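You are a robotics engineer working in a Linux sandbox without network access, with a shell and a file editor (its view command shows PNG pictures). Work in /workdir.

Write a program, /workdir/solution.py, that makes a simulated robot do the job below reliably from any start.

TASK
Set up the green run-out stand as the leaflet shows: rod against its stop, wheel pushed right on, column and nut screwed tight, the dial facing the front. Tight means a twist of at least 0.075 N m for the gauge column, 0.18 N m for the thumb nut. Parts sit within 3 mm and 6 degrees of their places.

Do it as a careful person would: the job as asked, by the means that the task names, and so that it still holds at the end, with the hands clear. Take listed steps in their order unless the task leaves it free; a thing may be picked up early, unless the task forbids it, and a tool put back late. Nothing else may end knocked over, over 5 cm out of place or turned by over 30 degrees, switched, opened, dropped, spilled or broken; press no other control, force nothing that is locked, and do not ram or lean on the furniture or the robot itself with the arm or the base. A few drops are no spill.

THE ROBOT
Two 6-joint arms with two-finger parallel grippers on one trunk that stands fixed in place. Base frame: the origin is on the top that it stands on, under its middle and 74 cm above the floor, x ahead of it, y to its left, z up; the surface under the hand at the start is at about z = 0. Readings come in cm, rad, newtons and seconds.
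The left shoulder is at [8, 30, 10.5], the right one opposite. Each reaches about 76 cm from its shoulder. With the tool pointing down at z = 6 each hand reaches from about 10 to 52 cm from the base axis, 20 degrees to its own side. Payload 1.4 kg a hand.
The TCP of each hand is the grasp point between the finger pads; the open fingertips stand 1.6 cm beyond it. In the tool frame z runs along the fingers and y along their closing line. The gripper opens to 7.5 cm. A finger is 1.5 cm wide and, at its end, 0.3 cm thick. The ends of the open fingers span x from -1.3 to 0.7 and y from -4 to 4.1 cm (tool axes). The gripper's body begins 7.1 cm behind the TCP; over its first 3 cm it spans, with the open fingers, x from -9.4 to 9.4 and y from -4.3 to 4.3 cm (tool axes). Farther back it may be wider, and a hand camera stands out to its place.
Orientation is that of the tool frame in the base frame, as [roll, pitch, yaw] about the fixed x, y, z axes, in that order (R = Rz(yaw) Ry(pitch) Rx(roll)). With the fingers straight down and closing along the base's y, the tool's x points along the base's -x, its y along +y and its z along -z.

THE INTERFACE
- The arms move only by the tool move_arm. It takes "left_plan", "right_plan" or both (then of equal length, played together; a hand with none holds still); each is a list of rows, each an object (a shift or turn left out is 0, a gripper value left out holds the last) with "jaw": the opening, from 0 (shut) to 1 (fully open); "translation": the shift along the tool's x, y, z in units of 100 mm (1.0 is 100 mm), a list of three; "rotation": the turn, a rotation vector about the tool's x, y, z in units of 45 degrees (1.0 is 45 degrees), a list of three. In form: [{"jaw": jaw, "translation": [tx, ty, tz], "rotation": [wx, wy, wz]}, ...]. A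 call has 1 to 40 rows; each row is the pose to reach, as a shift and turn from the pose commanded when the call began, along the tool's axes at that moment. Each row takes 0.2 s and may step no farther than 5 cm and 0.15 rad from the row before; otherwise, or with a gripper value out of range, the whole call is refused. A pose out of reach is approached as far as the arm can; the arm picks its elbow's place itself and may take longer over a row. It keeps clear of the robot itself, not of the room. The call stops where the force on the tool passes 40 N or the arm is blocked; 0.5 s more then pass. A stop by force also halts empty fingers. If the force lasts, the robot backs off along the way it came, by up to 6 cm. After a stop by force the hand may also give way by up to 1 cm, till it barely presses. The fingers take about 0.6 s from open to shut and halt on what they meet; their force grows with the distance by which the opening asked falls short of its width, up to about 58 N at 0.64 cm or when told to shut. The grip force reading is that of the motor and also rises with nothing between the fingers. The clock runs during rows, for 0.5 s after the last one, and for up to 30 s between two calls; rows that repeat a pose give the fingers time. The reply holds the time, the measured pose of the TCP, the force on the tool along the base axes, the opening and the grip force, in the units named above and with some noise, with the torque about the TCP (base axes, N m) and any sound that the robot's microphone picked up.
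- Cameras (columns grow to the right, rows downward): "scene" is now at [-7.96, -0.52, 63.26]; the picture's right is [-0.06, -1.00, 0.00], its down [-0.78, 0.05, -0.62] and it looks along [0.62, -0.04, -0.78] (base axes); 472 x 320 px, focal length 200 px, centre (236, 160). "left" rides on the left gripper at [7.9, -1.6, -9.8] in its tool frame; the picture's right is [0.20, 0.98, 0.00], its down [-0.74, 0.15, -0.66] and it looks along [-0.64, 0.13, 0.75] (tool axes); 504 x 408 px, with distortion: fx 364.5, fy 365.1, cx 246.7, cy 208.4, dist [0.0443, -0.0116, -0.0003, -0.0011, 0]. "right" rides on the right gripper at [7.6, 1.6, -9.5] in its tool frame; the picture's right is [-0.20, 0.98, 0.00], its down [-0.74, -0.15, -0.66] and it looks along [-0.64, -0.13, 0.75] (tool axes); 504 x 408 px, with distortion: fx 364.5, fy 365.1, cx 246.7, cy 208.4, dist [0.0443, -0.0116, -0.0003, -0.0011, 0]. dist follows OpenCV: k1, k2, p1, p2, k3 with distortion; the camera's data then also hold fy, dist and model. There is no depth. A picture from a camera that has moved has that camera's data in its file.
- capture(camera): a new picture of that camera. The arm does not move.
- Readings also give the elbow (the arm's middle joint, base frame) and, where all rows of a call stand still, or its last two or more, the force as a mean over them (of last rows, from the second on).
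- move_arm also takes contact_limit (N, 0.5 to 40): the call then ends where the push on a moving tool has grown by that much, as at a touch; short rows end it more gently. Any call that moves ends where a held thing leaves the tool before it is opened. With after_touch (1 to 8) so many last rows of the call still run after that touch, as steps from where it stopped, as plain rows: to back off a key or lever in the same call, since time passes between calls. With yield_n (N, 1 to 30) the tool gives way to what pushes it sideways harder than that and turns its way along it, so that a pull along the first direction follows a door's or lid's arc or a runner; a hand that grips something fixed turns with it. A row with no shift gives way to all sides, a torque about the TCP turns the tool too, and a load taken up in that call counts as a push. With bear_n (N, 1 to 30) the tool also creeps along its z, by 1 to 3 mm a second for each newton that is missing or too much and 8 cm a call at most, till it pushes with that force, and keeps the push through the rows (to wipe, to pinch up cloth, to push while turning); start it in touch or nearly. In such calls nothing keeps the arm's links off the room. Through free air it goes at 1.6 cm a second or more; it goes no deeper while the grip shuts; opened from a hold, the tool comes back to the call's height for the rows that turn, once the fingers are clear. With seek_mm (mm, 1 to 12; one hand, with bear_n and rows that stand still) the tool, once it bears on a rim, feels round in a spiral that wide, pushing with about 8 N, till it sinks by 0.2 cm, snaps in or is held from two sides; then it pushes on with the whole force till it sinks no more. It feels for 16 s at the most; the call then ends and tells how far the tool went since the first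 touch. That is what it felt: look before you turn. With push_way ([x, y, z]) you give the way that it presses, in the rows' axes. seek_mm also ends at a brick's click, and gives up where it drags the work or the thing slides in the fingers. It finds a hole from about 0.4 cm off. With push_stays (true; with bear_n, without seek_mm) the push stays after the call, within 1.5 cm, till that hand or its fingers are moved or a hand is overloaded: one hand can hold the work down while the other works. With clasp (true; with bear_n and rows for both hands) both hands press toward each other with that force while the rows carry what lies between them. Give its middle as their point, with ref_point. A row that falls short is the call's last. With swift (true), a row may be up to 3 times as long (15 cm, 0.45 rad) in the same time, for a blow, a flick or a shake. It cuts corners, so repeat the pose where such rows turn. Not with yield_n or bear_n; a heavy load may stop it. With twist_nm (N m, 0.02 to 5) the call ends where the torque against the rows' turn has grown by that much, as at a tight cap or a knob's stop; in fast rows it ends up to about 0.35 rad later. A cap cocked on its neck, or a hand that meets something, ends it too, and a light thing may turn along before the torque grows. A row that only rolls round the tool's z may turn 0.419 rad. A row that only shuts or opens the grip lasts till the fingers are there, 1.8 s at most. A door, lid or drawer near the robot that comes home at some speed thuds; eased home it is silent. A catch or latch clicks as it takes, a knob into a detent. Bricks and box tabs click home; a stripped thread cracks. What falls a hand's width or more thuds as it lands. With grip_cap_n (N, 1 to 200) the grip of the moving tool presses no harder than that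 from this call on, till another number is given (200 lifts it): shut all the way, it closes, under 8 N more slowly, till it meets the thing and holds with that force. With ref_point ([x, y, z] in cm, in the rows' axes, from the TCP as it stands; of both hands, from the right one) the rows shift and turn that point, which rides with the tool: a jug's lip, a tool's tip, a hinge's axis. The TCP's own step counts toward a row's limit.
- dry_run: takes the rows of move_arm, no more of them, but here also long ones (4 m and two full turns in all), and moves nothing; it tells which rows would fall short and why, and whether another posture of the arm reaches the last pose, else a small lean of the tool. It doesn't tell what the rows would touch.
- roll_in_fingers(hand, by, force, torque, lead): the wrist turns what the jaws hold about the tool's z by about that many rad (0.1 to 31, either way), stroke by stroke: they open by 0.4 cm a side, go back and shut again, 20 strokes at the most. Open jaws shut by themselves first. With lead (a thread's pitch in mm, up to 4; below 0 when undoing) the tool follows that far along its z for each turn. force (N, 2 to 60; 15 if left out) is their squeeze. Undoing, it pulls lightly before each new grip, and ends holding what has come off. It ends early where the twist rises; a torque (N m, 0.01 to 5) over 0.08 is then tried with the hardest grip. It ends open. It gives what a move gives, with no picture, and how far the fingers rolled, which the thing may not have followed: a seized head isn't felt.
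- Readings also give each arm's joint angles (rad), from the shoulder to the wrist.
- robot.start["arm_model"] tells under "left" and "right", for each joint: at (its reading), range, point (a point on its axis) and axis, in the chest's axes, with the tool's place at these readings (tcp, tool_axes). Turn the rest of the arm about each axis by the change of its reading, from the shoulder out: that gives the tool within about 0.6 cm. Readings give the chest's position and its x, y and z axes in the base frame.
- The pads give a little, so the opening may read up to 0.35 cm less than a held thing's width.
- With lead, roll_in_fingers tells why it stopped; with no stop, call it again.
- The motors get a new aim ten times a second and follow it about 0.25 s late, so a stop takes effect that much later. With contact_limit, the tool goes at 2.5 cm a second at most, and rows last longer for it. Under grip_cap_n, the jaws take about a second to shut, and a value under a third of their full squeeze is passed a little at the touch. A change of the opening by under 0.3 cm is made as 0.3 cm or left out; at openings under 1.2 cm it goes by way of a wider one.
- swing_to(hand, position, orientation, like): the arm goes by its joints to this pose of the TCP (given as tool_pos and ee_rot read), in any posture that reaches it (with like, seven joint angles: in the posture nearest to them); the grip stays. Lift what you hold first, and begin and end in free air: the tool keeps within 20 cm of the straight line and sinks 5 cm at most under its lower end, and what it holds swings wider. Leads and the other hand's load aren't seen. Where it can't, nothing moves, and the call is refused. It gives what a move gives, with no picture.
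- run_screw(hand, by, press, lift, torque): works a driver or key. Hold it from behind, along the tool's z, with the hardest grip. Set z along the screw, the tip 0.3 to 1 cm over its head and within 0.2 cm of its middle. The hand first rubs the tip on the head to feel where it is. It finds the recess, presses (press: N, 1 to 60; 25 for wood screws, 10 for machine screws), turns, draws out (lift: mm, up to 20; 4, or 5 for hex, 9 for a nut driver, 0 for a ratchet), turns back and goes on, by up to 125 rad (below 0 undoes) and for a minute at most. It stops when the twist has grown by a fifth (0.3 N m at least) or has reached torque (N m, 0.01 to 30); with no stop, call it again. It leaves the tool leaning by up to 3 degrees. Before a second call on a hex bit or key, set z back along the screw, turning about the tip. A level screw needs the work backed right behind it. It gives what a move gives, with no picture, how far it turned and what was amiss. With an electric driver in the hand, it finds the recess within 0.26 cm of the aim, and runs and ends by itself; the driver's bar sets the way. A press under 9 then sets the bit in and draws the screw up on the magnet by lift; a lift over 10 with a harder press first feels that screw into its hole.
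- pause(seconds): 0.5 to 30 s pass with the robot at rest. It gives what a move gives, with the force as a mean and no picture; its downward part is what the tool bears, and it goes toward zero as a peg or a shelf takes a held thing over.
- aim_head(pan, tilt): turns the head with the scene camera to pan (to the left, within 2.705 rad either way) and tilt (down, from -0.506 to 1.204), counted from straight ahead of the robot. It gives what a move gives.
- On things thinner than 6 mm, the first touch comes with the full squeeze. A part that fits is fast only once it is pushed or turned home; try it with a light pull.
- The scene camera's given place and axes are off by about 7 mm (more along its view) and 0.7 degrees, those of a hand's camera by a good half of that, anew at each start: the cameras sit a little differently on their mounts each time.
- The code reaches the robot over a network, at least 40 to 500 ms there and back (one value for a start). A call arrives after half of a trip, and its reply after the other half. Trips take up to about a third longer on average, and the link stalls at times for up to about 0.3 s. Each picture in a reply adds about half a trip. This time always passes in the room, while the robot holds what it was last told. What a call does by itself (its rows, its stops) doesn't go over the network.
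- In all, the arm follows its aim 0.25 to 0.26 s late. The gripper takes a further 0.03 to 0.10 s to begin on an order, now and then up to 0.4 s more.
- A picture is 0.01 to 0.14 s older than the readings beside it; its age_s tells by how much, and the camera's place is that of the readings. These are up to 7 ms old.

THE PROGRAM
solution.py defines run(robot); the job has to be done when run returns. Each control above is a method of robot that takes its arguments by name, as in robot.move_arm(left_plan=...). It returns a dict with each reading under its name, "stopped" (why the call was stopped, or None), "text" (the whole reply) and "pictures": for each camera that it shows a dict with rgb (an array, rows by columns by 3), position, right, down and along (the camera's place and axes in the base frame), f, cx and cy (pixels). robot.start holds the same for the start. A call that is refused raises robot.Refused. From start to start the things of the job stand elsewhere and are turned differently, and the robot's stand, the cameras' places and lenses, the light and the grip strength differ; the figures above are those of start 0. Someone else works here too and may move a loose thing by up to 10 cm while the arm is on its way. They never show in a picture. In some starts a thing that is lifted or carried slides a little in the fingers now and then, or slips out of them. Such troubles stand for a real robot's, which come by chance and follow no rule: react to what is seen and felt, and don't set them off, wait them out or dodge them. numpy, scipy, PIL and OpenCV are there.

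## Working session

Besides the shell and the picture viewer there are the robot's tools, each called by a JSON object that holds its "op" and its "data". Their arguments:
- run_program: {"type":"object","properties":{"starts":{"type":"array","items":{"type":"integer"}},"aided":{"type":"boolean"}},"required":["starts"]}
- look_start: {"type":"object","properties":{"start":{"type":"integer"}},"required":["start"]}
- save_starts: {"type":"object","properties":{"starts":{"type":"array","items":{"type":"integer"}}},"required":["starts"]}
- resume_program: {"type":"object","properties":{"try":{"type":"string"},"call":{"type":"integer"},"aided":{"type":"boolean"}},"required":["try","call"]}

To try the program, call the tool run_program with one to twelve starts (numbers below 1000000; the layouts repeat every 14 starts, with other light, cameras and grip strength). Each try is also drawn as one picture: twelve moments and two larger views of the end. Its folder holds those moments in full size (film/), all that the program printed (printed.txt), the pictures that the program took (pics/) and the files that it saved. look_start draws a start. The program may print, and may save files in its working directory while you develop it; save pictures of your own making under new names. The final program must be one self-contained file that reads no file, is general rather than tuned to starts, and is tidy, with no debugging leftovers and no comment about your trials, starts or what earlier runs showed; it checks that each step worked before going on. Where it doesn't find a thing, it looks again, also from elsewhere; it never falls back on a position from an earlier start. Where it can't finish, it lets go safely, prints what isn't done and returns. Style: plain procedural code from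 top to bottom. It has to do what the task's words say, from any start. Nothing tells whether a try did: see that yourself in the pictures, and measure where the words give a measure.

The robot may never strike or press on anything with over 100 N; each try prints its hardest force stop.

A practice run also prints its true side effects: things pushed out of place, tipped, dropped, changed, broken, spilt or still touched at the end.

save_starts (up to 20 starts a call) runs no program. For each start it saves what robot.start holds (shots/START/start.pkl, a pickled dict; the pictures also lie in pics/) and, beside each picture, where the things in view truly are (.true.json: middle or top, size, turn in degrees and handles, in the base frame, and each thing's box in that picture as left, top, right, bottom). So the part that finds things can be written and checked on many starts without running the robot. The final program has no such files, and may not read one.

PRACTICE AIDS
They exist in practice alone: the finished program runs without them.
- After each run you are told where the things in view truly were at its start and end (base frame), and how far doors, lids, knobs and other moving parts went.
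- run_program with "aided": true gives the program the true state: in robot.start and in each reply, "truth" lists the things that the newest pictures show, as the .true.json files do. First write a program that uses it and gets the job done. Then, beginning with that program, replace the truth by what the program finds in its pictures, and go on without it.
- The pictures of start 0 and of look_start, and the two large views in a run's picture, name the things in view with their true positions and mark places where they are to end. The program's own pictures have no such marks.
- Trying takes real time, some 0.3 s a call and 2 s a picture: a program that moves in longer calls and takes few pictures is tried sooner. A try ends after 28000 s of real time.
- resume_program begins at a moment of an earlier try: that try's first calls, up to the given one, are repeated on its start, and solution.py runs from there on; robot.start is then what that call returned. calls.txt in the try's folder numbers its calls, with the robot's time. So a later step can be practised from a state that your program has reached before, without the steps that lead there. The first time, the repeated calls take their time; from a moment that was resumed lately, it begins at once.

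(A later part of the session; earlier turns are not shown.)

```bash
cd /workdir && cat src/s4*.py src/s5*.py
```

```text
# ---------------------------------------------------------------- pictures

RECENT = []  # the few shots whose filtered images are kept


def filtered(shot, key):
    """A shot's colour gradients (in units of its grain), edge directions or hue, saturation and value."""
    images = shot["images"]
    if not images:
        RECENT.append(images)
        if len(RECENT) > 7:
            RECENT.pop(0).clear()
    if key not in images:
        if key == "gradient":
            smooth = cv2.GaussianBlur(shot["rgb"].astype(np.float32), (0, 0), 0.7)
            gx, gy = cv2.Scharr(smooth, -1, 1, 0, scale=1 / 32), cv2.Scharr(smooth, -1, 0, 1, scale=1 / 32)
            grain = max(float(np.median(length(gx[::4, ::4]))), 0.6)
            images[key] = gx / grain, gy / grain
        elif key == "hsv":
            smooth = cv2.GaussianBlur(shot["rgb"].astype(np.float32) / 255, (0, 0), 0.9)
            images[key] = cv2.split(cv2.cvtColor(smooth, cv2.COLOR_RGB2HSV))
        elif key == 0:
            gx, gy = filtered(shot, "gradient")
            xx, yy, xy = (np.einsum("ijk,ijk->ij", a, b) for a, b in ((gx, gx), (gy, gy), (gx, gy)))
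            images[key] = np.dstack([xx - yy, 2 * xy]) / (xx + yy + 16)[..., None]
        else:
            images[key] = cv2.GaussianBlur(filtered(shot, 0), (0, 0), key)
    return images[key]


HUES = {"green": (125, 180, 0.27), "blue": (208, 255, 0.48), "red": (335, 8, 0.45), "orange": (8, 33, 0.45),
        "yellow": (34, 64, 0.4)}


def coloured(shot, colour):
    """An image that is 1 where the shot has that colour. Black and pale are measured against the table."""
    kept = shot.setdefault("colours", {})
    if colour not in kept:
        hue, saturation, value = filtered(shot, "hsv")
        blueness = saturation * np.cos(np.radians(hue - 215))
        grey = ((saturation < 0.35) & (value > 0.6 * np.percentile(value[::4, ::4], 85)))[:260]
        bright, blue = (np.median(image[:260][grey]) if grey.any() else 0 for image in (value, blueness))
        masks = {name: ((hue - low) % 360 < (high - low) % 360) & (saturation > least) & (value > 0.08)
                 for name, (low, high, least) in HUES.items()}
        masks["black"] = (value < 0.55 * bright) & (saturation < 0.4)
        masks["not black"] = ~masks["black"]
        masks["pale"] = (value > 0.9 * bright) & (saturation < 0.3) & (value / max(bright, 0.1) + 3 * (blue - blueness) > 1.2)
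        strong = filtered(shot, 0) * (length(filtered(shot, 0)) > 0.45)[..., None]
        masks["clutter"] = cv2.GaussianBlur(length(strong), (0, 0), 6) - length(cv2.GaussianBlur(strong, (0, 0), 6)) > 0.08
        kept.update({name: np.packbits(mask, 1) for name, mask in masks.items()})
    return np.unpackbits(kept[colour], 1).astype(np.float32)


def project(shot, points):
    """Pixels of points given in the camera's frame."""
    depth = np.maximum(points[..., 2], 0.5)
    x, y = points[..., 0] / depth, points[..., 1] / depth
    k1, k2, p1, p2 = map(float, shot["dist"][:4])
    r2 = np.minimum(x * x + y * y, 2)
    radial = 1 + r2 * (k1 + k2 * r2)
    return np.stack([shot["f"] * (x * radial + 2 * p1 * x * y + p2 * (r2 + 2 * x * x)) + shot["cx"],
                     shot["fy"] * (y * radial + p1 * (r2 + 2 * y * y) + 2 * p2 * x * y) + shot["cy"]], -1)


def framed(shot, points):
    """Whether points given in the camera's frame fall inside the picture."""
    pixels = project(shot, points)
    return (points[..., 2] > 2) & (pixels > 3).all(-1) & (pixels < np.array(shot["rgb"].shape[1::-1]) - 4).all(-1)


def sample(image, pixels):
    pixels = pixels.astype(np.float32)
    return cv2.remap(image, pixels[..., 0], pixels[..., 1], cv2.INTER_LINEAR, borderMode=cv2.BORDER_REPLICATE)


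def furniture(without=()):
    """The solids of everything known but the arms."""
    feet = [ARM[hand]["base"] for hand in SIDE]
    middle = (feet[0] @ at(-6, -30) + feet[1] @ at(-6, 30)) / 2
    return join(solids(MAST, at(*middle[:2, 3])), *[solids(ARM_PLATE, pose) for pose in feet],
                *[solids(KIND[name]["form"], pose) for name, pose in WHERE.items() if name not in without])


def screens(shot, without=()):
    """The solids that may hide things in a shot."""
    bodies = [furniture(without)]
    for hand, (q, opening) in shot["arms"].items():
        centres, radii = arm_balls(hand, q)
        pose = tool_at(hand, q)
        if hand == shot["hand"]:
            exact = shot["camera"] @ inv(ARM[hand]["mount"])
            centres, radii = apply(exact @ inv(pose), centres[:-CAMERA_BALLS]), radii[:-CAMERA_BALLS]
            pose = exact
        bodies += [ball_solids(centres, radii), finger_solids(pose, opening)]
    return join(*bodies)


def in_sight(shot, points, bodies):
    """Whether a shot shows these points of the room."""
    seen = framed(shot, apply(inv(shot["camera"]), points))
    seen[seen] = ~hidden(bodies, shot["camera"][:3, 3], points[seen])
    return seen


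def outline(shot, form, pose, bodies=None):
    """The edge points that show of a shape at a pose in the camera's frame, their pixels and normals."""
    eye = inv(pose)[:3, 3]
    points, directions = edges(form, eye)
    local = apply(pose, points)
    pixels = project(shot, local)
    along = project(shot, apply(pose, points + 0.01 * directions)) - pixels
    seen = framed(shot, local) & (length(along) > 0.002 * shot["f"] / np.maximum(local[:, 2], 1))
    ways = form["points"] - eye
    seen[:len(ways)] &= (ways * form["faces"][:, :3]).sum(1) * (ways * form["faces"][:, 3:]).sum(1) <= 0
    seen[seen] = ~hidden(form, eye, points[seen])
    if bodies is not None:
        seen[seen] = ~hidden(bodies, shot["camera"][:3, 3], apply(shot["camera"], local[seen]))
    return points[seen], pixels[seen], unit(along[seen])[:, ::-1] * (-1, 1)


def nearest_edges(shot, pixels, normals, reach):
    """How far along its normal the likeliest edge lies from each pixel, and how strong it is."""
    steps = np.arange(-reach - 1, reach + 1.1, 0.5)
    across = pixels[:, None] + steps[:, None] * normals[:, None]
    along = (normals[:, ::-1] * (1, -1))[:, None]
    gx, gy = (sum(sample(image, across + k * along) for k in (-1.5, 0, 1.5)) / 3 for image in filtered(shot, "gradient"))
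    nx, ny = normals[:, None, :1], normals[:, None, 1:]
    power = np.maximum(length(gx * nx + gy * ny) - length(gx * ny - gy * nx), 0)
    inner = power[:, 1:-1]
    score = ((inner >= power[:, :-2]) & (inner > power[:, 2:]) & (inner > 2)) * np.sqrt(inner)
    score = score * np.exp(-(steps[1:-1] / reach) ** 2)
    row, best = np.arange(len(pixels)), score.argmax(1)
    before, peak, after = (power[row, best + k] for k in range(3))
    offset = steps[best + 1] + 0.25 * (before - after) / np.minimum(before - 2 * peak + after, -1e-6)
    return offset, np.where(score[row, best] > 0, peak, 0)


def fit(terms, spread, reaches, x=None):
    """Adjust x, expected within spread of zero, till shapes lie on the edges of shots.

    A term is (shot, shape, function from x to the shape's pose in the camera, solids in the way).
    Gives x, its information matrix and, for each term, the edge points that fit and that should show.
    """
    prior = np.diag(1 / np.square(spread))
    x = np.zeros(len(prior)) if x is None else x
    for reach in reaches:
        rows, misses, trust, counts = [np.zeros((0, len(x)))], [[]], [[]], []
        for shot, form, place, bodies in terms:
            points, pixels, normals = outline(shot, form, place(x), bodies)
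            counts.append(len(points))
            if len(points):
                offset, strength = nearest_edges(shot, pixels, normals, reach)
                moved = project(shot, apply(np.array([place(x + step) for step in 1e-4 * np.eye(len(x))]), points))
                rows.append(((moved - pixels) * normals).sum(2).T / 1e-4)
                misses.append(np.where(strength > 0, -offset, 99))
                trust.append(np.minimum(strength / 8, 1))
        rows, misses, trust = (np.concatenate(each) for each in (rows, misses, trust))
        step = 0 * x
        for share in (2, 3, 4, 4, 5):
            weight = trust / (1 + ((misses + rows @ step) / max(reach / share, 0.5)) ** 2) ** 2 / max(reach / 3, 1) ** 2
            information = rows.T @ (rows * weight[:, None])
            step = -np.linalg.solve(information + prior, rows.T @ (weight * misses) + prior @ x)
        x = x + step
    good = [each.sum() for each in np.split(np.abs(misses + rows @ step) < 1, np.cumsum(counts)[:-1])]
    return x, information, np.array(good), np.array(counts)


def agreement(shot, form, poses, bodies=None, blur=0):
    """How well a shape's edges match a shot at each of many poses in the camera's frame, all close to the first."""
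    points, _, normals = outline(shot, form, poses[0], bodies)
    count = len(points)
    if count < 8:
        return np.zeros(len(poses)), 0
    points, normals = points[::count // 110 + 1], normals[::count // 110 + 1]
    found = sample(filtered(shot, blur), project(shot, apply(poses.astype(np.float32), points.astype(np.float32))))
    wanted = np.c_[normals[:, 0] ** 2 - normals[:, 1] ** 2, 2 * normals[:, 0] * normals[:, 1]]
    return found.reshape(len(poses), -1) @ wanted.ravel().astype(np.float32) / len(points), count
# ---------------------------------------------------------------- moving and looking

LINK = {}  # the robot
STIFFNESS = np.array([80, 80, 80, 15, 10, 10])  # of the joints, in N m per rad


def read_pose(reply, hand):
    return frame(Rotation.from_euler("xyz", reply[hand + "_ee_rot"]).as_matrix(), reply[hand + "_tool_pos"])


def read_camera(picture):
    axes = np.array([picture["right"], picture["down"], picture["along"]]).T
    return frame(Rotation.from_matrix(axes).as_matrix(), picture["position"])


def take_in(reply):
    for hand, arm in ARM.items():
        arm.update(q=solve(hand, inv(foot(hand)) @ read_pose(reply, hand)), opening=reply[hand + "_grip_width"],
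                   force=np.array(reply[hand + "_ft_force"]), torque=np.array(reply[hand + "_torque"]))
        if arm["holds"]:
            WHERE[arm["holds"]] = tool(hand) @ arm["grip"]


def snap(hand):
    """A new shot from the camera of a hand at rest."""
    picture = LINK["robot"].capture(camera=hand)["pictures"][hand]
    shot = {key: picture[key] for key in ("rgb", "f", "cx", "cy")}
    shot.update(fy=picture.get("fy", picture["f"]), dist=picture.get("dist", np.zeros(5)), hand=hand, images={},
                arms={name: (arm["q"], arm["opening"]) for name, arm in ARM.items()},
                camera=tool(hand) @ ARM[hand]["mount"])
    ARM[hand]["shot"] = shot
    DEV.shot(shot)  #dev
    return shot


def drive(hand, path, jaw=None, pressing=False):
    """Play joint angles as rows. Unless pressing, the next move starts from where the arm has got to."""
    arm = ARM[hand]
    path = joint_path(hand, [arm["aim"], *path], 4.2)
    for first in range(0, len(path), 40):
        part = path[first:first + 40]
        steps = untwist(inv(chain(hand, arm["aim"])[-1]) @ chain(hand, part)[-1])
        rows = [{"translation": (step[:3] / 10).tolist(), "rotation": (step[3:] / (np.pi / 4)).tolist()} for step in steps]
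        if jaw is not None:
            rows = [dict(row, jaw=float(np.clip(jaw / OPEN, 0, 1))) for row in rows]
        try:
            reply = LINK["robot"].move_arm(**{hand + "_plan": rows})
        except LINK["robot"].Refused as refusal:
            raise Trouble(f"the {hand} arm refused a move: {refusal}") from refusal
        take_in(reply)
        DEV.moved(hand, part, reply)  #dev
        arm["aim"], name = part[-1], arm["holds"]
        if name and arm["opening"] < 0.2:
            arm.update(holds=None, aim=arm["q"])
            WHERE[name] = at(*tool(hand)[:2, 3]) @ KIND[name]["rests"][0]
            raise Trouble(f"the {name} has slipped out of the fingers")
        if reply["stopped"] or "out of reach" in reply["text"]:
            arm["aim"] = arm["q"]
            return reply
    if not pressing:
        arm["aim"] = arm["q"]
    return reply


def glide(hand, pose, step):
    """Move the tool in a straight line."""
    start = tool_at(hand, ARM[hand]["aim"])
    way = untwist(inv(start) @ pose)
    path = list(joints_for(hand, between(start, pose, int(max(length(way[:3]) / step, length(way[3:]) / 0.1)) + 1)))
    return drive(hand, path + path[-1:])


def settle(hand, pose, within, step=1.5):
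    """Move the tool to a pose in free air and take out what the soft joints leave."""
    for _ in range(4):
        stopped = glide(hand, pose, step)["stopped"]
        miss = untwist(inv(pose) @ tool(hand))
        miss = max(length(miss[:3]), 6 * length(miss[3:]))
        if stopped or miss < within:
            break
    if miss > within + 0.5:
        raise Trouble(f"the {hand} hand is held back")


def strain(hand, q, point, force):
    """How far beyond q the soft joints have to aim for the tool to push at a point with a force."""
    local = apply(inv(tool_at(hand, q)), point)
    return (apply(tool_at(hand, q + 1e-4 * np.eye(6)), local) - point) @ force * 100 / STIFFNESS


def set_jaw(hand, opening):
    drive(hand, [ARM[hand]["aim"]] * 4, jaw=opening, pressing=True)


def body_balls(hand, q, opening, load):
    """Centres and radii of the balls of an arm at many joint angles, with its fingers and its load."""
    centres, radii = arm_balls(hand, q)
    poses = tool_at(hand, q)
    return (np.concatenate([centres, apply(poses, finger_balls(opening)), apply(poses, load)], 1),
            np.r_[radii + 0.5, FINGER_BALLS[:, 3], np.zeros(len(load))])


def spacing(points, sizes, centres, radii):
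    """For each of many sets of balls, the least gap to some other balls."""
    squares = (points ** 2).sum(2)[..., None] - 2 * points @ centres.T + (centres ** 2).sum(1)
    return (np.sqrt(np.maximum(squares, 0)) - sizes[:, None] - radii).min((1, 2))


def clearance(hand, q, opening, bodies, load=np.zeros((0, 3)), shun="booked"):
    """The room left round an arm at joint angles q, with points of a load in the tool's frame.

    Of the other arm it shuns just the "foot", the "arm" as it stands, or also where that is "booked" to go.
    """
    centres, radii = body_balls(hand, np.atleast_2d(q), opening, load)
    points, sizes, beyond = centres[:, SHOULDER_BALLS:], radii[SHOULDER_BALLS:], SHOULDER_BALLS + len(LINK_BALLS[2])
    room = np.minimum(gaps(bodies, points, sizes), points[..., 2] - sizes).min(1)
    for ball in range(SHOULDER_BALLS):
        room = np.minimum(room, (length(centres[:, beyond:] - centres[:, ball, None]) - radii[beyond:]).min(1) - radii[ball] + 0.5)
    other = ARM[OTHER[hand]]
    for posture in [other["q"], *other["booked"]][:None if shun == "booked" else 1]:
        centres, radii = body_balls(OTHER[hand], posture[None], other["opening"], load_of(OTHER[hand])[::4])
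        margins = np.where(np.arange(len(radii)) < len(LINK_BALLS[0]), 0, -99 if shun == "foot" else 2.5)
        room = np.minimum(room, spacing(points, sizes, centres[0], radii + margins))
    return room


def load_of(hand):
    name = ARM[hand]["holds"]
    return apply(ARM[hand]["grip"], KIND[name]["hull"]) if name else np.zeros((0, 3))


def joint_path(hand, stops, step):
    """Joint angles through some stops, so close that the tool moves by less than step between them."""
    path = []
    for start, end in zip(stops, stops[1:]):
        poses = chain(hand, np.linspace(start, end, 9))[-1]
        moves = untwist(inv(poses[:-1]) @ poses[1:])
        count = int(max(8 * length(moves[:, :3]).max(), 240 * length(moves[:, 3:]).max(), 30 * abs(end - start).max()) / step) + 1
        path += list(np.linspace(start, end, count + 1)[1:])


def route(hand, goal):
    """Stops on a free way to some joint angles; it keeps high, as loose things may have been moved."""
    arm = ARM[hand]
    start, opening, load, bodies = arm["q"], arm["opening"], load_of(hand), furniture((arm["holds"],))
    ends = clearance(hand, [start, goal], opening, bodies, load, "arm")
    if ends[1] < -0.4:
        return None
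    lowest = np.r_[load, [(0, 0, 1.6), (-9.4, 0, -6.5), (10, 0, -8.5)]]

    def cost(stops):
        path = np.concatenate([np.linspace(a, b, 7) for a, b in zip(stops, stops[1:])])
        poses = tool_at(hand, path)
        low = np.maximum(11.5 - apply(poses, lowest)[..., 2].min(1), 0)
        return (length(np.diff(path, axis=0)) + 0.02 * length(np.diff(poses[:, :2, 3], axis=0)) * low[1:]).sum()

    def is_free(stops):
        path = joint_path(hand, stops, 2.0)
        away = np.minimum(*[length(path - end) * 5 + min(room, 1) - 0.15 for end, room in zip((start, goal), ends)])
        return (leeway(hand, path).min() > min(leeway(hand, start), 0) - 0.01
                and (clearance(hand, path, opening, bodies, load, "arm") > np.minimum(away, 1.5)).all())

    def raised(q):
        lifts = [(0, -a, -b, 0, 0, 0) for a, b in ((0.15, 0), (0.3, 0), (0.1, 0.25), (0.3, 0.3))]
        return [[]] + [[np.clip(q + lift, LOW + 0.1, HIGH - 0.1)] for lift in lifts]

    ways = [[start, *a, *b, goal] for a in raised(start) for b in raised(goal)]
    for attempt in range(4):
        for stops in sorted(ways, key=cost):
            if is_free(stops):
                return stops
        ways = []
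        for _ in range(30):
            share = np.sort(RANDOM.uniform(0, 1, (1 + attempt, 1)), 0)
            via = start + share * (goal - start) + RANDOM.normal((0, -0.3, -0.1, 0, 0, 0), 0.35, (1 + attempt, 6))
            ways.append([start, *raised(start)[RANDOM.integers(3)], *np.clip(via, LOW + 0.12, HIGH - 0.12),
                         *raised(goal)[RANDOM.integers(3)], goal])
    return None


def travel(hand, goal, jaw=None):
    """Take an arm to some joint angles by a free way; whether it got there."""
    stops = route(hand, goal)
    if stops is None:
        DEV.say("no route", hand, goal)  #dev
        return False
    path = list(joint_path(hand, [ARM[hand]["aim"]] + stops[1:], 3.2 if ARM[hand]["holds"] else 4.0))
    before = ([ARM[hand]["aim"]] + path)[-2]
    reply = drive(hand, path[:-1] + [before + share * (goal - before) for share in (0.6, 0.9, 1, 1)], jaw=jaw)
    if reply["stopped"]:
        raise Trouble(f"the {hand} arm was stopped on its way: {reply['stopped']}")
    return abs(ARM[hand]["q"] - goal).max() < 0.12


def park(hand):
    """Draw an arm back to its own side, high above the table."""
    for swing in (0.0, -0.4, -0.8, -1.3, 0.4):
        goal = np.array([swing, -0.35, 1.45, 1.3, np.pi / 2, 0])
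        room = clearance(hand, goal, ARM[hand]["opening"], furniture((ARM[hand]["holds"],)), load_of(hand))[0]
        if room > 2 and (length(goal - ARM[hand]["q"]) < 0.1 or travel(hand, goal)):
            return


def viewpoints(hand, targets, near, far, steep, lowest, opening=NARROW, askew=0.0, most=60):
    """Random joint angles, in reach and clear of things, from which the camera faces one of some targets.

    The target shows within askew of the spot just past the fingertips, under a slope whose sine is at least steep.
    """
    count, targets = 12000, np.atleast_2d(targets)
    targets = targets[RANDOM.integers(len(targets), size=count)]
    way = targets - ARM[hand]["foot"][:3, 3]
    swing, lean, pitch, spin = RANDOM.uniform((-1.2, -1.1, -0.7, -np.pi), (1.2, 1.1, 1.2, np.pi), (count, 4)).T
    poses = turn(Z, np.arctan2(way[:, 1], way[:, 0]) + swing) @ turn(X, lean) @ turn(Y, -pitch) @ DOWN @ turn(Z, spin)
    sight = unit((0, -0.27, 1) + RANDOM.uniform(-askew, askew, (count, 3)) * (1, 0.5, 0))
    spot = apply(ARM[hand]["mount"], RANDOM.uniform(near, far, (count, 1)) * sight)
    poses[:, :3, 3] = targets - (poses[:, :3, :3] @ spot[..., None])[..., 0]
    slope = unit((poses @ ARM[hand]["mount"])[:, :3, 3] - targets)[:, 2]
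    q = joints_for(hand, poses[(slope > steep) & (poses[:, 2, 3] > lowest)])
    q, free = q[leeway(hand, q) > 0.06], []
    for first in range(0, len(q), 150):
        if len(free) < most:
            free += list(q[first:first + 150][clearance(hand, q[first:first + 150], opening, furniture()) > 2])
    return np.reshape(free[:most], (-1, 6))


def pretend(hand, q, shot, opening=None):
    """What a shot like this one would cover if it were taken at other joint angles."""
    arms = {name: (arm["q"], arm["opening"]) for name, arm in ARM.items()}
    arms[hand] = q, ARM[hand]["opening"] if opening is None else opening
    return dict(shot, hand=hand, arms=arms, camera=tool_at(hand, q) @ ARM[hand]["mount"])
```

```bash
cd /workdir && cat src/s6*.py src/s7*.py
```

```text
# ---------------------------------------------------------------- calibration

# How far an arm's foot, joint zeros and tool may be from what the readings say.
ARM_SPREAD = np.array([2.5, 2.5, 1, 0.02, 0.02, 0.05, 0.05, 0.02, 0.02, 0.06, 0.06, 0.06, 0.05, 0.05, 0.3, 0.005, 0.005, 0.005])
VIEW_SPREAD = np.array([0.05, 0.05, 0.05, 0.0015, 0.0015, 0.0015])


def begin(robot):
    LINK["robot"] = robot
    WHERE.clear()
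    for hand in SIDE:
        mount = inv(read_pose(robot.start, hand)) @ read_camera(robot.start["pictures"][hand])
        ARM[hand] = {"given mount": mount, "mount": mount, "first foot": at(-30, 0) @ foot(hand), "views": [],
                     "holds": None, "close": False, "booked": []}
        set_errors(hand, np.zeros(len(ARM_SPREAD)))
    take_in(robot.start)
    for arm in ARM.values():
        arm["aim"] = arm["q"]


def set_errors(hand, errors):
    """Take on an arm's errors. Its readings are about right for a tool that points down, which gives its true base."""
    arm, down = ARM[hand], np.array([0, 0.45, 1.35, 1.35, np.pi / 2, 0])
    arm.update(errors=errors, foot=arm["first foot"] @ twist(errors[:6]), offset=errors[6:12], tip=twist(errors[12:]))
    level = arm["first foot"] @ turn(Z, errors[5] - SIDE[hand] * errors[6])
    arm["base"] = at(*(tool_at(hand, down) - level @ chain(hand, down)[-1])[:2, 3]) @ level


def finger_outline(opening):
    """The edges of the fingers that the camera sees against the table."""
    outer = [(0.592, 0.279, 1.603), (0.61, 0.763, -1.207), (0.644, 2.191, -4.7)]
    inner = [(-0.442, 0.013, 1.6), (-1.754, 0.013, 0.163), (-4.943, 0.224, -3.399)]
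    pairs = [*zip(outer, outer[1:]), ((0.582, 0.245, 1.6), (0.52, 0.035, 1.6))]
    if opening > 3.5:
        pairs += zip(inner, inner[1:])
    return join(*[line(*apply(flip @ at(0, opening / 2), [0.92 * a + 0.08 * b, 0.08 * a + 0.92 * b]), 0.25)
                  for a, b in np.array(pairs) for flip in (SAME, MIRROR)])


def find_mount(hand, shots):
    """Find from its own fingers how the camera sits on the hand."""
    seen = inv(ARM[hand]["given mount"])
    forms = [finger_outline(shot["arms"][hand][1]) for shot in shots]
    shifts = np.r_[[0 * Z], grid(np.arange(-1.2, 1.21, 0.06), np.arange(-1.2, 1.21, 0.06), np.arange(-1.5, 1.6, 0.3))]
    score = sum(agreement(shot, form, at(*shifts.T) @ seen, blur=1.5)[0] for shot, form in zip(shots, forms))
    terms = [(shot, form, lambda x: twist(x) @ seen, None) for shot, form in zip(shots, forms)]
    x, _, good, counts = fit(terms, [0.3, 0.3, 0.5] + [0.006] * 3, (5, 4, 3, 2, 2), np.r_[shifts[score.argmax()], 0, 0, 0])
    DEV.say("mount", hand, x, good, counts)  #dev
    if good.sum() > max(0.7 * counts.sum(), 60):
        ARM[hand].update(mount=inv(twist(x) @ seen), mounted=True)


def spot_stand(shots):
    """A rough pose of the stand from the green that the shots show on the table, and its score."""
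    xs, ys = np.arange(-35, 40, 0.5), np.arange(-65, 65, 0.5)
    points = grid(xs, ys, [PLATE])
    votes = np.zeros((len(xs), len(ys)), np.float32)
    for shot in shots:
        pixels = project(shot, apply(inv(shot["camera"]), points)).reshape(len(xs), len(ys), 2)
        seen = in_sight(shot, points, screens(shot, tuple(WHERE))).reshape(votes.shape)
        votes += (2 * sample(coloured(shot, "green"), pixels) - 1) * seen
    cells, best = grid(np.arange(-22, 22.1, 0.5), np.arange(-22, 22.1, 0.5), [0]), (0, None)
    for yaw in np.radians(np.arange(-30, 31, 3)):
        x, y, _ = apply(turn(Z, -yaw), cells).T
        pattern = np.select([(abs(x) < 3.5) & (abs(y) < 10), (abs(x - 4) < 8.6) & (abs(y) < 16),
                             (abs(x - 4) < 13) & (abs(y) < 20)], [-1, 1, -0.3]).reshape(89, 89)
        score = cv2.filter2D(np.clip(votes, -1, 1), -1, pattern.astype(np.float32), borderType=cv2.BORDER_CONSTANT)
        i, j = np.unravel_index(score.argmax(), score.shape)
        if score[i, j] > best[0]:
            best = score[i, j], at(xs[i], ys[j]) @ turn(Z, yaw)
    return best


def sight_stand(shot, rough):
    """Fix a shot's camera on the stand's edges and keep it for the calibration; whether that worked."""
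    bodies = screens(shot, ("stand",))
    starts = [inv(shot["camera"])]
    if rough:
        found = spot_stand([shot])[1]
        starts += [] if found is None else [starts[0] @ found]
        green = dict(shot, images={}, colours={}, rgb=np.repeat(150 * coloured(shot, "green")[..., None], 3, 2))
        starts = [start @ twist(fit([(green, STAND_OUTLINE, lambda x: start @ twist(x), bodies)],
                                    [3] * 3 + [0.1] * 3, (20, 14, 10, 6, 4))[0]) for start in starts]
    for start in starts:
        x, information, good, counts = fit([(shot, STAND, lambda x: inv(twist(x)) @ start, bodies)],
                                           [1.5] * 3 + [0.05] * 3, (8, 5, 3, 2, 2))
        DEV.say("stand", shot["hand"], rough, good, counts, untwist(inv(shot["camera"]) @ inv(start) @ twist(x)))  #dev
        if good[0] > max(120, 0.72 * counts[0]):
            shot.update(camera=inv(start) @ twist(x), sighted=True)
            noise = np.linalg.inv(information + np.eye(6)) + np.diag(VIEW_SPREAD ** 2)
            ARM[shot["hand"]]["views"].append((shot["arms"][shot["hand"]][0], shot["camera"], np.linalg.inv(np.linalg.cholesky(noise))))
            return True
    return False


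def calibrate(hand):
    """Fit an arm's errors to the places from which its camera has seen the stand."""
    arm = ARM[hand]
    q, cameras, scales = (np.array(each) for each in zip(*arm["views"]))

    def misses(errors):
        set_errors(hand, errors)
        return (scales @ untwist(inv(cameras) @ tool_at(hand, q) @ arm["mount"])[..., None])[..., 0]

    errors = arm["errors"]
    for attempt in range(6):
        miss = misses(errors)
        weight = np.repeat(1 / (1 + (length(miss) / 6) ** 2 * (attempt > 2)), 6)
        rows = np.array([(misses(errors + step) - miss).ravel() / 1e-5 for step in 1e-5 * np.eye(len(errors))])
        errors = errors - np.linalg.solve(rows * weight @ rows.T + np.diag(ARM_SPREAD ** -2),
                                          rows @ (weight * miss.ravel()) + errors / ARM_SPREAD ** 2)
    set_errors(hand, errors)
    DEV.say("calibrated", hand, len(q), length(miss).round(1))  #dev


def renew(shots):
    """Give shots that did not show the stand their camera's place by the newest calibration."""
    for shot in shots:
        if not shot.get("sighted"):
            shot["camera"] = tool_at(shot["hand"], shot["arms"][shot["hand"]][0]) @ ARM[shot["hand"]]["mount"]


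def find_stand():
    """Raise the arms, look round for the stand and make its frame the room's."""
    WHERE["unknown"] = SAME
    for hand, arm in ARM.items():
        up = np.array([arm["q"][0], 0.0, 1.3, 1.5, np.pi / 2, 0])
        drive(hand, list(joint_path(hand, [arm["q"], arm["q"] - (0, 0.25, 0, 0, 0, 0), up], 4.0)))
        park(hand)
    shots = []
    for attempt in range(3):
        for hand, side in SIDE.items():
            own = []
            for y, opening in ((24, OPEN), (10, 4.5), (-2, NARROW)):
                choices = viewpoints(hand, (2 - 6 * attempt, side * y, 2), 32, 45, 0.68, 17, OPEN)
                for q in sorted(choices, key=lambda q: length(q - ARM[hand]["q"]))[:3]:
                    if travel(hand, q, jaw=opening):
                        own.append(snap(hand))
                        break
            park(hand)
            if not ARM[hand].get("mounted"):
                find_mount(hand, own)
            shots += own
        renew(shots)
        score, pose = spot_stand(shots)
        DEV.say("spot", score, untwist(pose))  #dev
        if score > 900 and all(arm.get("mounted") for arm in ARM.values()):
            break
    else:
        raise Trouble("the green stand is nowhere to be seen")
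    for hand, arm in ARM.items():
        arm["first foot"] = inv(pose) @ arm["first foot"]
        set_errors(hand, arm["errors"])
    WHERE["stand"] = SAME
    renew(shots)
    return shots


def learn_arm(hand, shots):
    """Show the stand to an arm's camera from very different postures."""
    arm, tried = ARM[hand], []
    for attempt in range(24):
        if len(arm["views"]) >= 11:
            break
        choices = viewpoints(hand, [(3, -5, 2), (3, 0, 2), (3, 5, 2)], 22, 50, 0.62, 15.5)
        if not len(choices):
            break
        known = np.array([view[0] for view in arm["views"]] + tried + [arm["q"]])
        novelty = length((choices[:, None] - known) * (2, 2, 2, 2, 1.5, 0.6)).min(1)
        tried.append(choices[(novelty - 0.12 * length(choices - arm["q"])).argmax()])
        if travel(hand, tried[-1], jaw=NARROW):
            shots.append(snap(hand))
            if (len(arm["views"]) > 2 and sight_stand(shots[-1], False)) or sight_stand(shots[-1], True):
                calibrate(hand)
                renew(shots)
    for shot in shots:
        if shot["hand"] == hand and not shot.get("sighted"):
            sight_stand(shot, False)
    if len(arm["views"]) < 6:
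        raise Trouble(f"the {hand} camera cannot make out the stand")
    calibrate(hand)
    renew(shots)


def table_points():
    return grid(np.arange(-31, 33, 3.0), np.arange(-48, 49, 3.0), [1.0])


def covers(shot, points, bodies):
    """Whether a shot shows points of the table from near enough and steeply enough."""
    ways = shot["camera"][:3, 3] - points
    return (length(ways) < 55) & (unit(ways)[:, 2] > 0.45) & in_sight(shot, points, bodies)


def sweep(hand, shots, points, most):
    """Take shots till an arm can add little to the points of the table that two of them show."""
    for _ in range(most):
        wanting = 2 - np.minimum(sum(covers(shot, points, screens(shot, ("unknown",))) * 1 for shot in shots), 2)
        mine = length(points - ARM[hand]["foot"][:3, 3]) < length(points - ARM[OTHER[hand]]["foot"][:3, 3]) + 10
        wanting = wanting * mine
        if wanting.sum() < 10:
            return
        choices = viewpoints(hand, points[wanting > 0], 28, 48, 0.6, 15.5)
        views = [pretend(hand, q, ARM[hand]["shot"]) for q in choices]
        gains = np.array([wanting @ covers(view, points, screens(view, ("unknown",))) for view in views])
        if gains.max(initial=0) < 10:
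            return
        if travel(hand, choices[gains.argmax()]):
            shots.append(snap(hand))
            DEV.say("sweep", hand, gains.max(), wanting.sum())  #dev
            if sight_stand(shots[-1], False):
                calibrate(hand)
                renew(shots)


# ---------------------------------------------------------------- finding things

def uncovered(shot, without, border):
    """A small image that is 1 where a shot looks at the table past the robot and all known things but some."""
    height, width = shot["rgb"].shape[:2]
    v, u = grid(np.arange(3, height, 6), np.arange(3, width, 6)).T
    ways = np.c_[(u - shot["cx"]) / shot["f"], (v - shot["cy"]) / shot["fy"], 1 + 0 * u] @ shot["camera"][:3, :3].T
    eye = shot["camera"][:3, 3]
    free = ~hidden(screens(shot, without), eye, eye + ways * (eye[2] / np.maximum(-ways[:, 2:], 0.2)))
    return cv2.erode(free.reshape(-1, len(range(3, width, 6))).astype(np.float32), np.ones((2 * border + 1,) * 2))


def candidates(name, shots, near, reach):
    """The likeliest places, within reach of a place, of a thing's middle: where all views show its colour."""
    thing = KIND[name]
    xs, ys = (np.arange(max(centre - reach, -limit), min(centre + reach, limit), 0.6) for centre, limit in zip(near, (42, 60)))
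    heights = np.unique([round(apply(rest, thing["middle"])[2] + base) for rest in thing["rests"] for base in (0, 2)])
    points = grid(heights, xs, ys)[:, [1, 2, 0]].reshape(-1, len(ys), 3).astype(np.float32)
    flat = ("unknown", name) + (() if thing["colour"] in ("clutter", "pale", "green") else ("stand", "cradle", "board", "arm"))
    votes, voters = np.zeros((2,) + points.shape[:2], np.float32)
    for shot in shots:
        local = apply(inv(shot["camera"]).astype(np.float32), points)
        pixels = project(shot, local)
        weight = sample(uncovered(shot, flat, 2 if thing["colour"] == "clutter" else 1), (pixels - 3) / 6) * framed(shot, local) * np.minimum(35 / length(local), 1) ** 3
        votes += weight * sample(coloured(shot, thing["colour"]), pixels)
        voters += weight
    size = 4 if thing["colour"] == "pale" else 1
    surround = cv2.GaussianBlur(votes / (voters + 0.01), (0, 0), 8 * size) / (cv2.GaussianBlur(1.0 * (voters > 0), (0, 0), 8 * size) + 0.01)
    heat = votes / (voters + 0.4) * (gaps(furniture((name, "unknown")), points, 0) > (1 if thing["colour"] == "clutter" else -0.3))
    heat = (cv2.GaussianBlur(heat, (0, 0), size) * (1 - 1.8 * surround)).reshape(len(heights), -1)
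    points = points.reshape(len(heights), -1, 3)[heat.argmax(0), np.arange(heat.shape[1])]
    heat = heat.max(0)
    DEV.S["heat"] = heat.reshape(len(xs), -1), voters[:len(xs)]  #dev
    while heat.max() > 0.08:
        best = points[heat.argmax()]
        DEV.say("  candidate", name, best, heat.max())  #dev
        yield best
        heat = heat * (length((points - best)[:, :2]) > 6 * thing["step"])


def best_views(name, shots, points, most):
    """The few shots that show some points best and from different sides, each with the solids in its way."""
    offers = []
    for shot in shots:
        way = shot["camera"][:3, 3] - points.mean(0)
        if framed(shot, apply(inv(shot["camera"]), points)).mean() > 0.3 and length(way) < 70:
            bodies = screens(shot, (name, "unknown"))
            offers.append([in_sight(shot, points, bodies).mean() ** 2 / (length(way) + 10), unit(way), shot, bodies])
    views = []
    while offers and len(views) < most:
        offers.sort(key=lambda offer: offer[0])
        worth, way, shot, bodies = offers.pop()
        if worth < 0.001:
            break
        views.append((shot, bodies))
        for offer in offers:
            offer[0] *= min(0.5 + length(offer[1] - way), 1)
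    return views


def match(name, views, poses, blur):
    """How well a thing's edges match some views, at each of many poses close to the first."""
    form = KIND[name]["form"]
    scores, counts = zip(*[agreement(shot, form, inv(shot["camera"]) @ poses, bodies, blur) for shot, bodies in views])
    return np.dot(counts, scores) / (sum(counts) + 0.15 * len(form["points"]))


def likeness(name, views, pose, summed=False):
    """How well a thing at a pose explains some views by its edges and colours: on average, or summed over the edges."""
    thing, scores, counts, matches = KIND[name], [], [], []
    for shot, bodies in views:
        local = inv(shot["camera"]) @ pose
        score, count = agreement(shot, thing["form"], at(*grid([0, -0.07, 0.07], [0, -0.07, 0.07]).T) @ local, bodies)
        scores.append(score.max())
        counts.append(count)
        for colour, points, way in thing["skin"]:
            seen = in_sight(shot, apply(pose, points), bodies) & ((inv(local)[:3, 3] - points) @ way >= 0)
            matches += list(sample(coloured(shot, colour), project(shot, apply(local, points))[None])[0, seen])
    edge = np.dot(scores, counts) - 0.15 * sum(counts) if summed else np.dot(scores, counts) / (sum(counts) + 0.15 * len(thing["form"]["points"]))
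    edge *= 1 - min(max(-0.6 - apply(pose, thing["hull"])[:, 2].min(), 0) / 4, 0.5)
    return edge * min(1, 0.2 + (np.mean(matches) if matches else 0.8))


def refine(name, views, pose, spread=0.4, level=False):
    """Fit a resting thing's pose to some views: first by trying many small moves, then on the nearest edges.

    With level, its height and its lean stay as they are.
    """
    thing = KIND[name]
    give = np.array([1, thing["wobble"], thing["wobble"]]) * (1e-4 if level else 1)
    points = apply(pose, thing["hull"])
    centre = at(*points.mean(0))
    along = np.linalg.svd(points[:, :2] - centre[:2, 3], full_matrices=False)[2][0]
    radius = length(points[:, :2] - centre[:2, 3]).max()
    for size, blur in ((spread, 2), (0.2, 1), (0.08, 1)):
        steps = RANDOM.normal(0, size, (500, 6)) * (1, 1, *give * (0.3, 1, 1), min(1 / radius, 0.3))
        steps[:250] *= 0.2
        steps[:250, :2] += np.outer(RANDOM.uniform(-1, 1, 250), along) * size * radius * (not level)
        steps[0] = 0
        poses = centre @ twist(steps) @ inv(centre) @ pose
        pose = poses[(match(name, views, poses, blur) - (0.15 if level else 0.01) * length(steps[:, :3])).argmax()]

    def moved(x):
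        return centre @ twist(x) @ inv(centre) @ pose

    terms = [(shot, thing["form"], lambda x, seen=inv(shot["camera"]): seen @ moved(x), bodies) for shot, bodies in views]
    shift = 0.04 if level else 0.3
    return moved(fit(terms, [shift, shift, *give * (0.2, 1, 1), 0.1], (5, 3, 2) if thing["wobble"] > 0.1 else (3, 2))[0])


def guesses(name, views, place):
    """The poses of a thing with its middle near a place whose edges match best, lying in any of its ways."""
    thing, found = KIND[name], []
    step = thing["step"]
    beside = gaps(furniture((name, "unknown")), place[None] * (1, 1, 0) + Z, 0)[0] < 2
    raised = name == "dial" or (beside and name not in FIXTURES)
    cells = step * np.array([0, -1, 1, -2, 2, -3, 3, -4, 4])
    shifts = at(*grid(cells, cells, [2.2, 1.1, 0] if raised else [0]).T)
    for rest in thing["rests"]:
        rest = at(*-apply(rest, thing["middle"])[:2]) @ rest
        yaws = around(int(2 * np.pi * np.percentile(length(apply(rest, thing["hull"])[:, :2]), 70) / (1.6 * step)))
        if length(apply(rest, thing["hull"]).std(0)[:2] @ [[1], [-1]]) < 0.03 and abs(rest[2, 2]) > 0.99:
            yaws = yaws[:1]
        for yaw in yaws[np.cos(yaws) > (0.9 if name == "leaflet" else -2)]:
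            poses = shifts @ at(*place[:2]) @ turn(Z, yaw) @ rest
            scores = match(name, views, poses, round(5 * step))
            found.append((scores.max(), poses[scores.argmax()]))
    return [pose for _, pose in sorted(found, key=lambda each: -each[0])[:4]]


def identify(name, shots, poses, spread=0.4):
    """The best fit of a thing from some rough poses, and its likeness."""
    thing = KIND[name]
    views = best_views(name, shots, apply(poses[0], thing["hull"][::len(thing["hull"]) // 40 + 1]), 5)
    if not views:
        return 0, poses[0]
    poses = [refine(name, views, pose, spread) for pose in poses]
    pose = max(poses, key=lambda pose: likeness(name, views, pose))
    for _ in range(2 if len(thing["twins"]) else 0):
        twins = sorted(pose @ np.array(thing["twins"]), key=lambda twin: -likeness(name, views, twin, True))[:2]
        pose = max([pose] + [refine(name, views, twin) for twin in twins], key=lambda pose: likeness(name, views, pose, True))
    return likeness(name, views, pose), pose


def detect(name, shots, near=(0, 0), reach=100, most=8):
    """The best match of a thing in some shots, and its likeness."""
    holder, seat = HOMES.get(name, (None, None))
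    best = identify(name, shots, [WHERE[holder] @ seat]) if holder in WHERE else (0, None)
    for _, place in zip(range(most), candidates(name, shots, near, reach)):
        if best[0] > KIND[name]["sure"]:
            break
        views = best_views(name, shots, place + 1.5 * BALL_SIDES * (1, 1, 0.3) + 0.5 * Z, 4)
        if views:
            found = identify(name, shots, guesses(name, views, place))
            DEV.say("   match", found[0], untwist(found[1]))  #dev
            best = max(best, found, key=lambda each: each[0])
    return best
```

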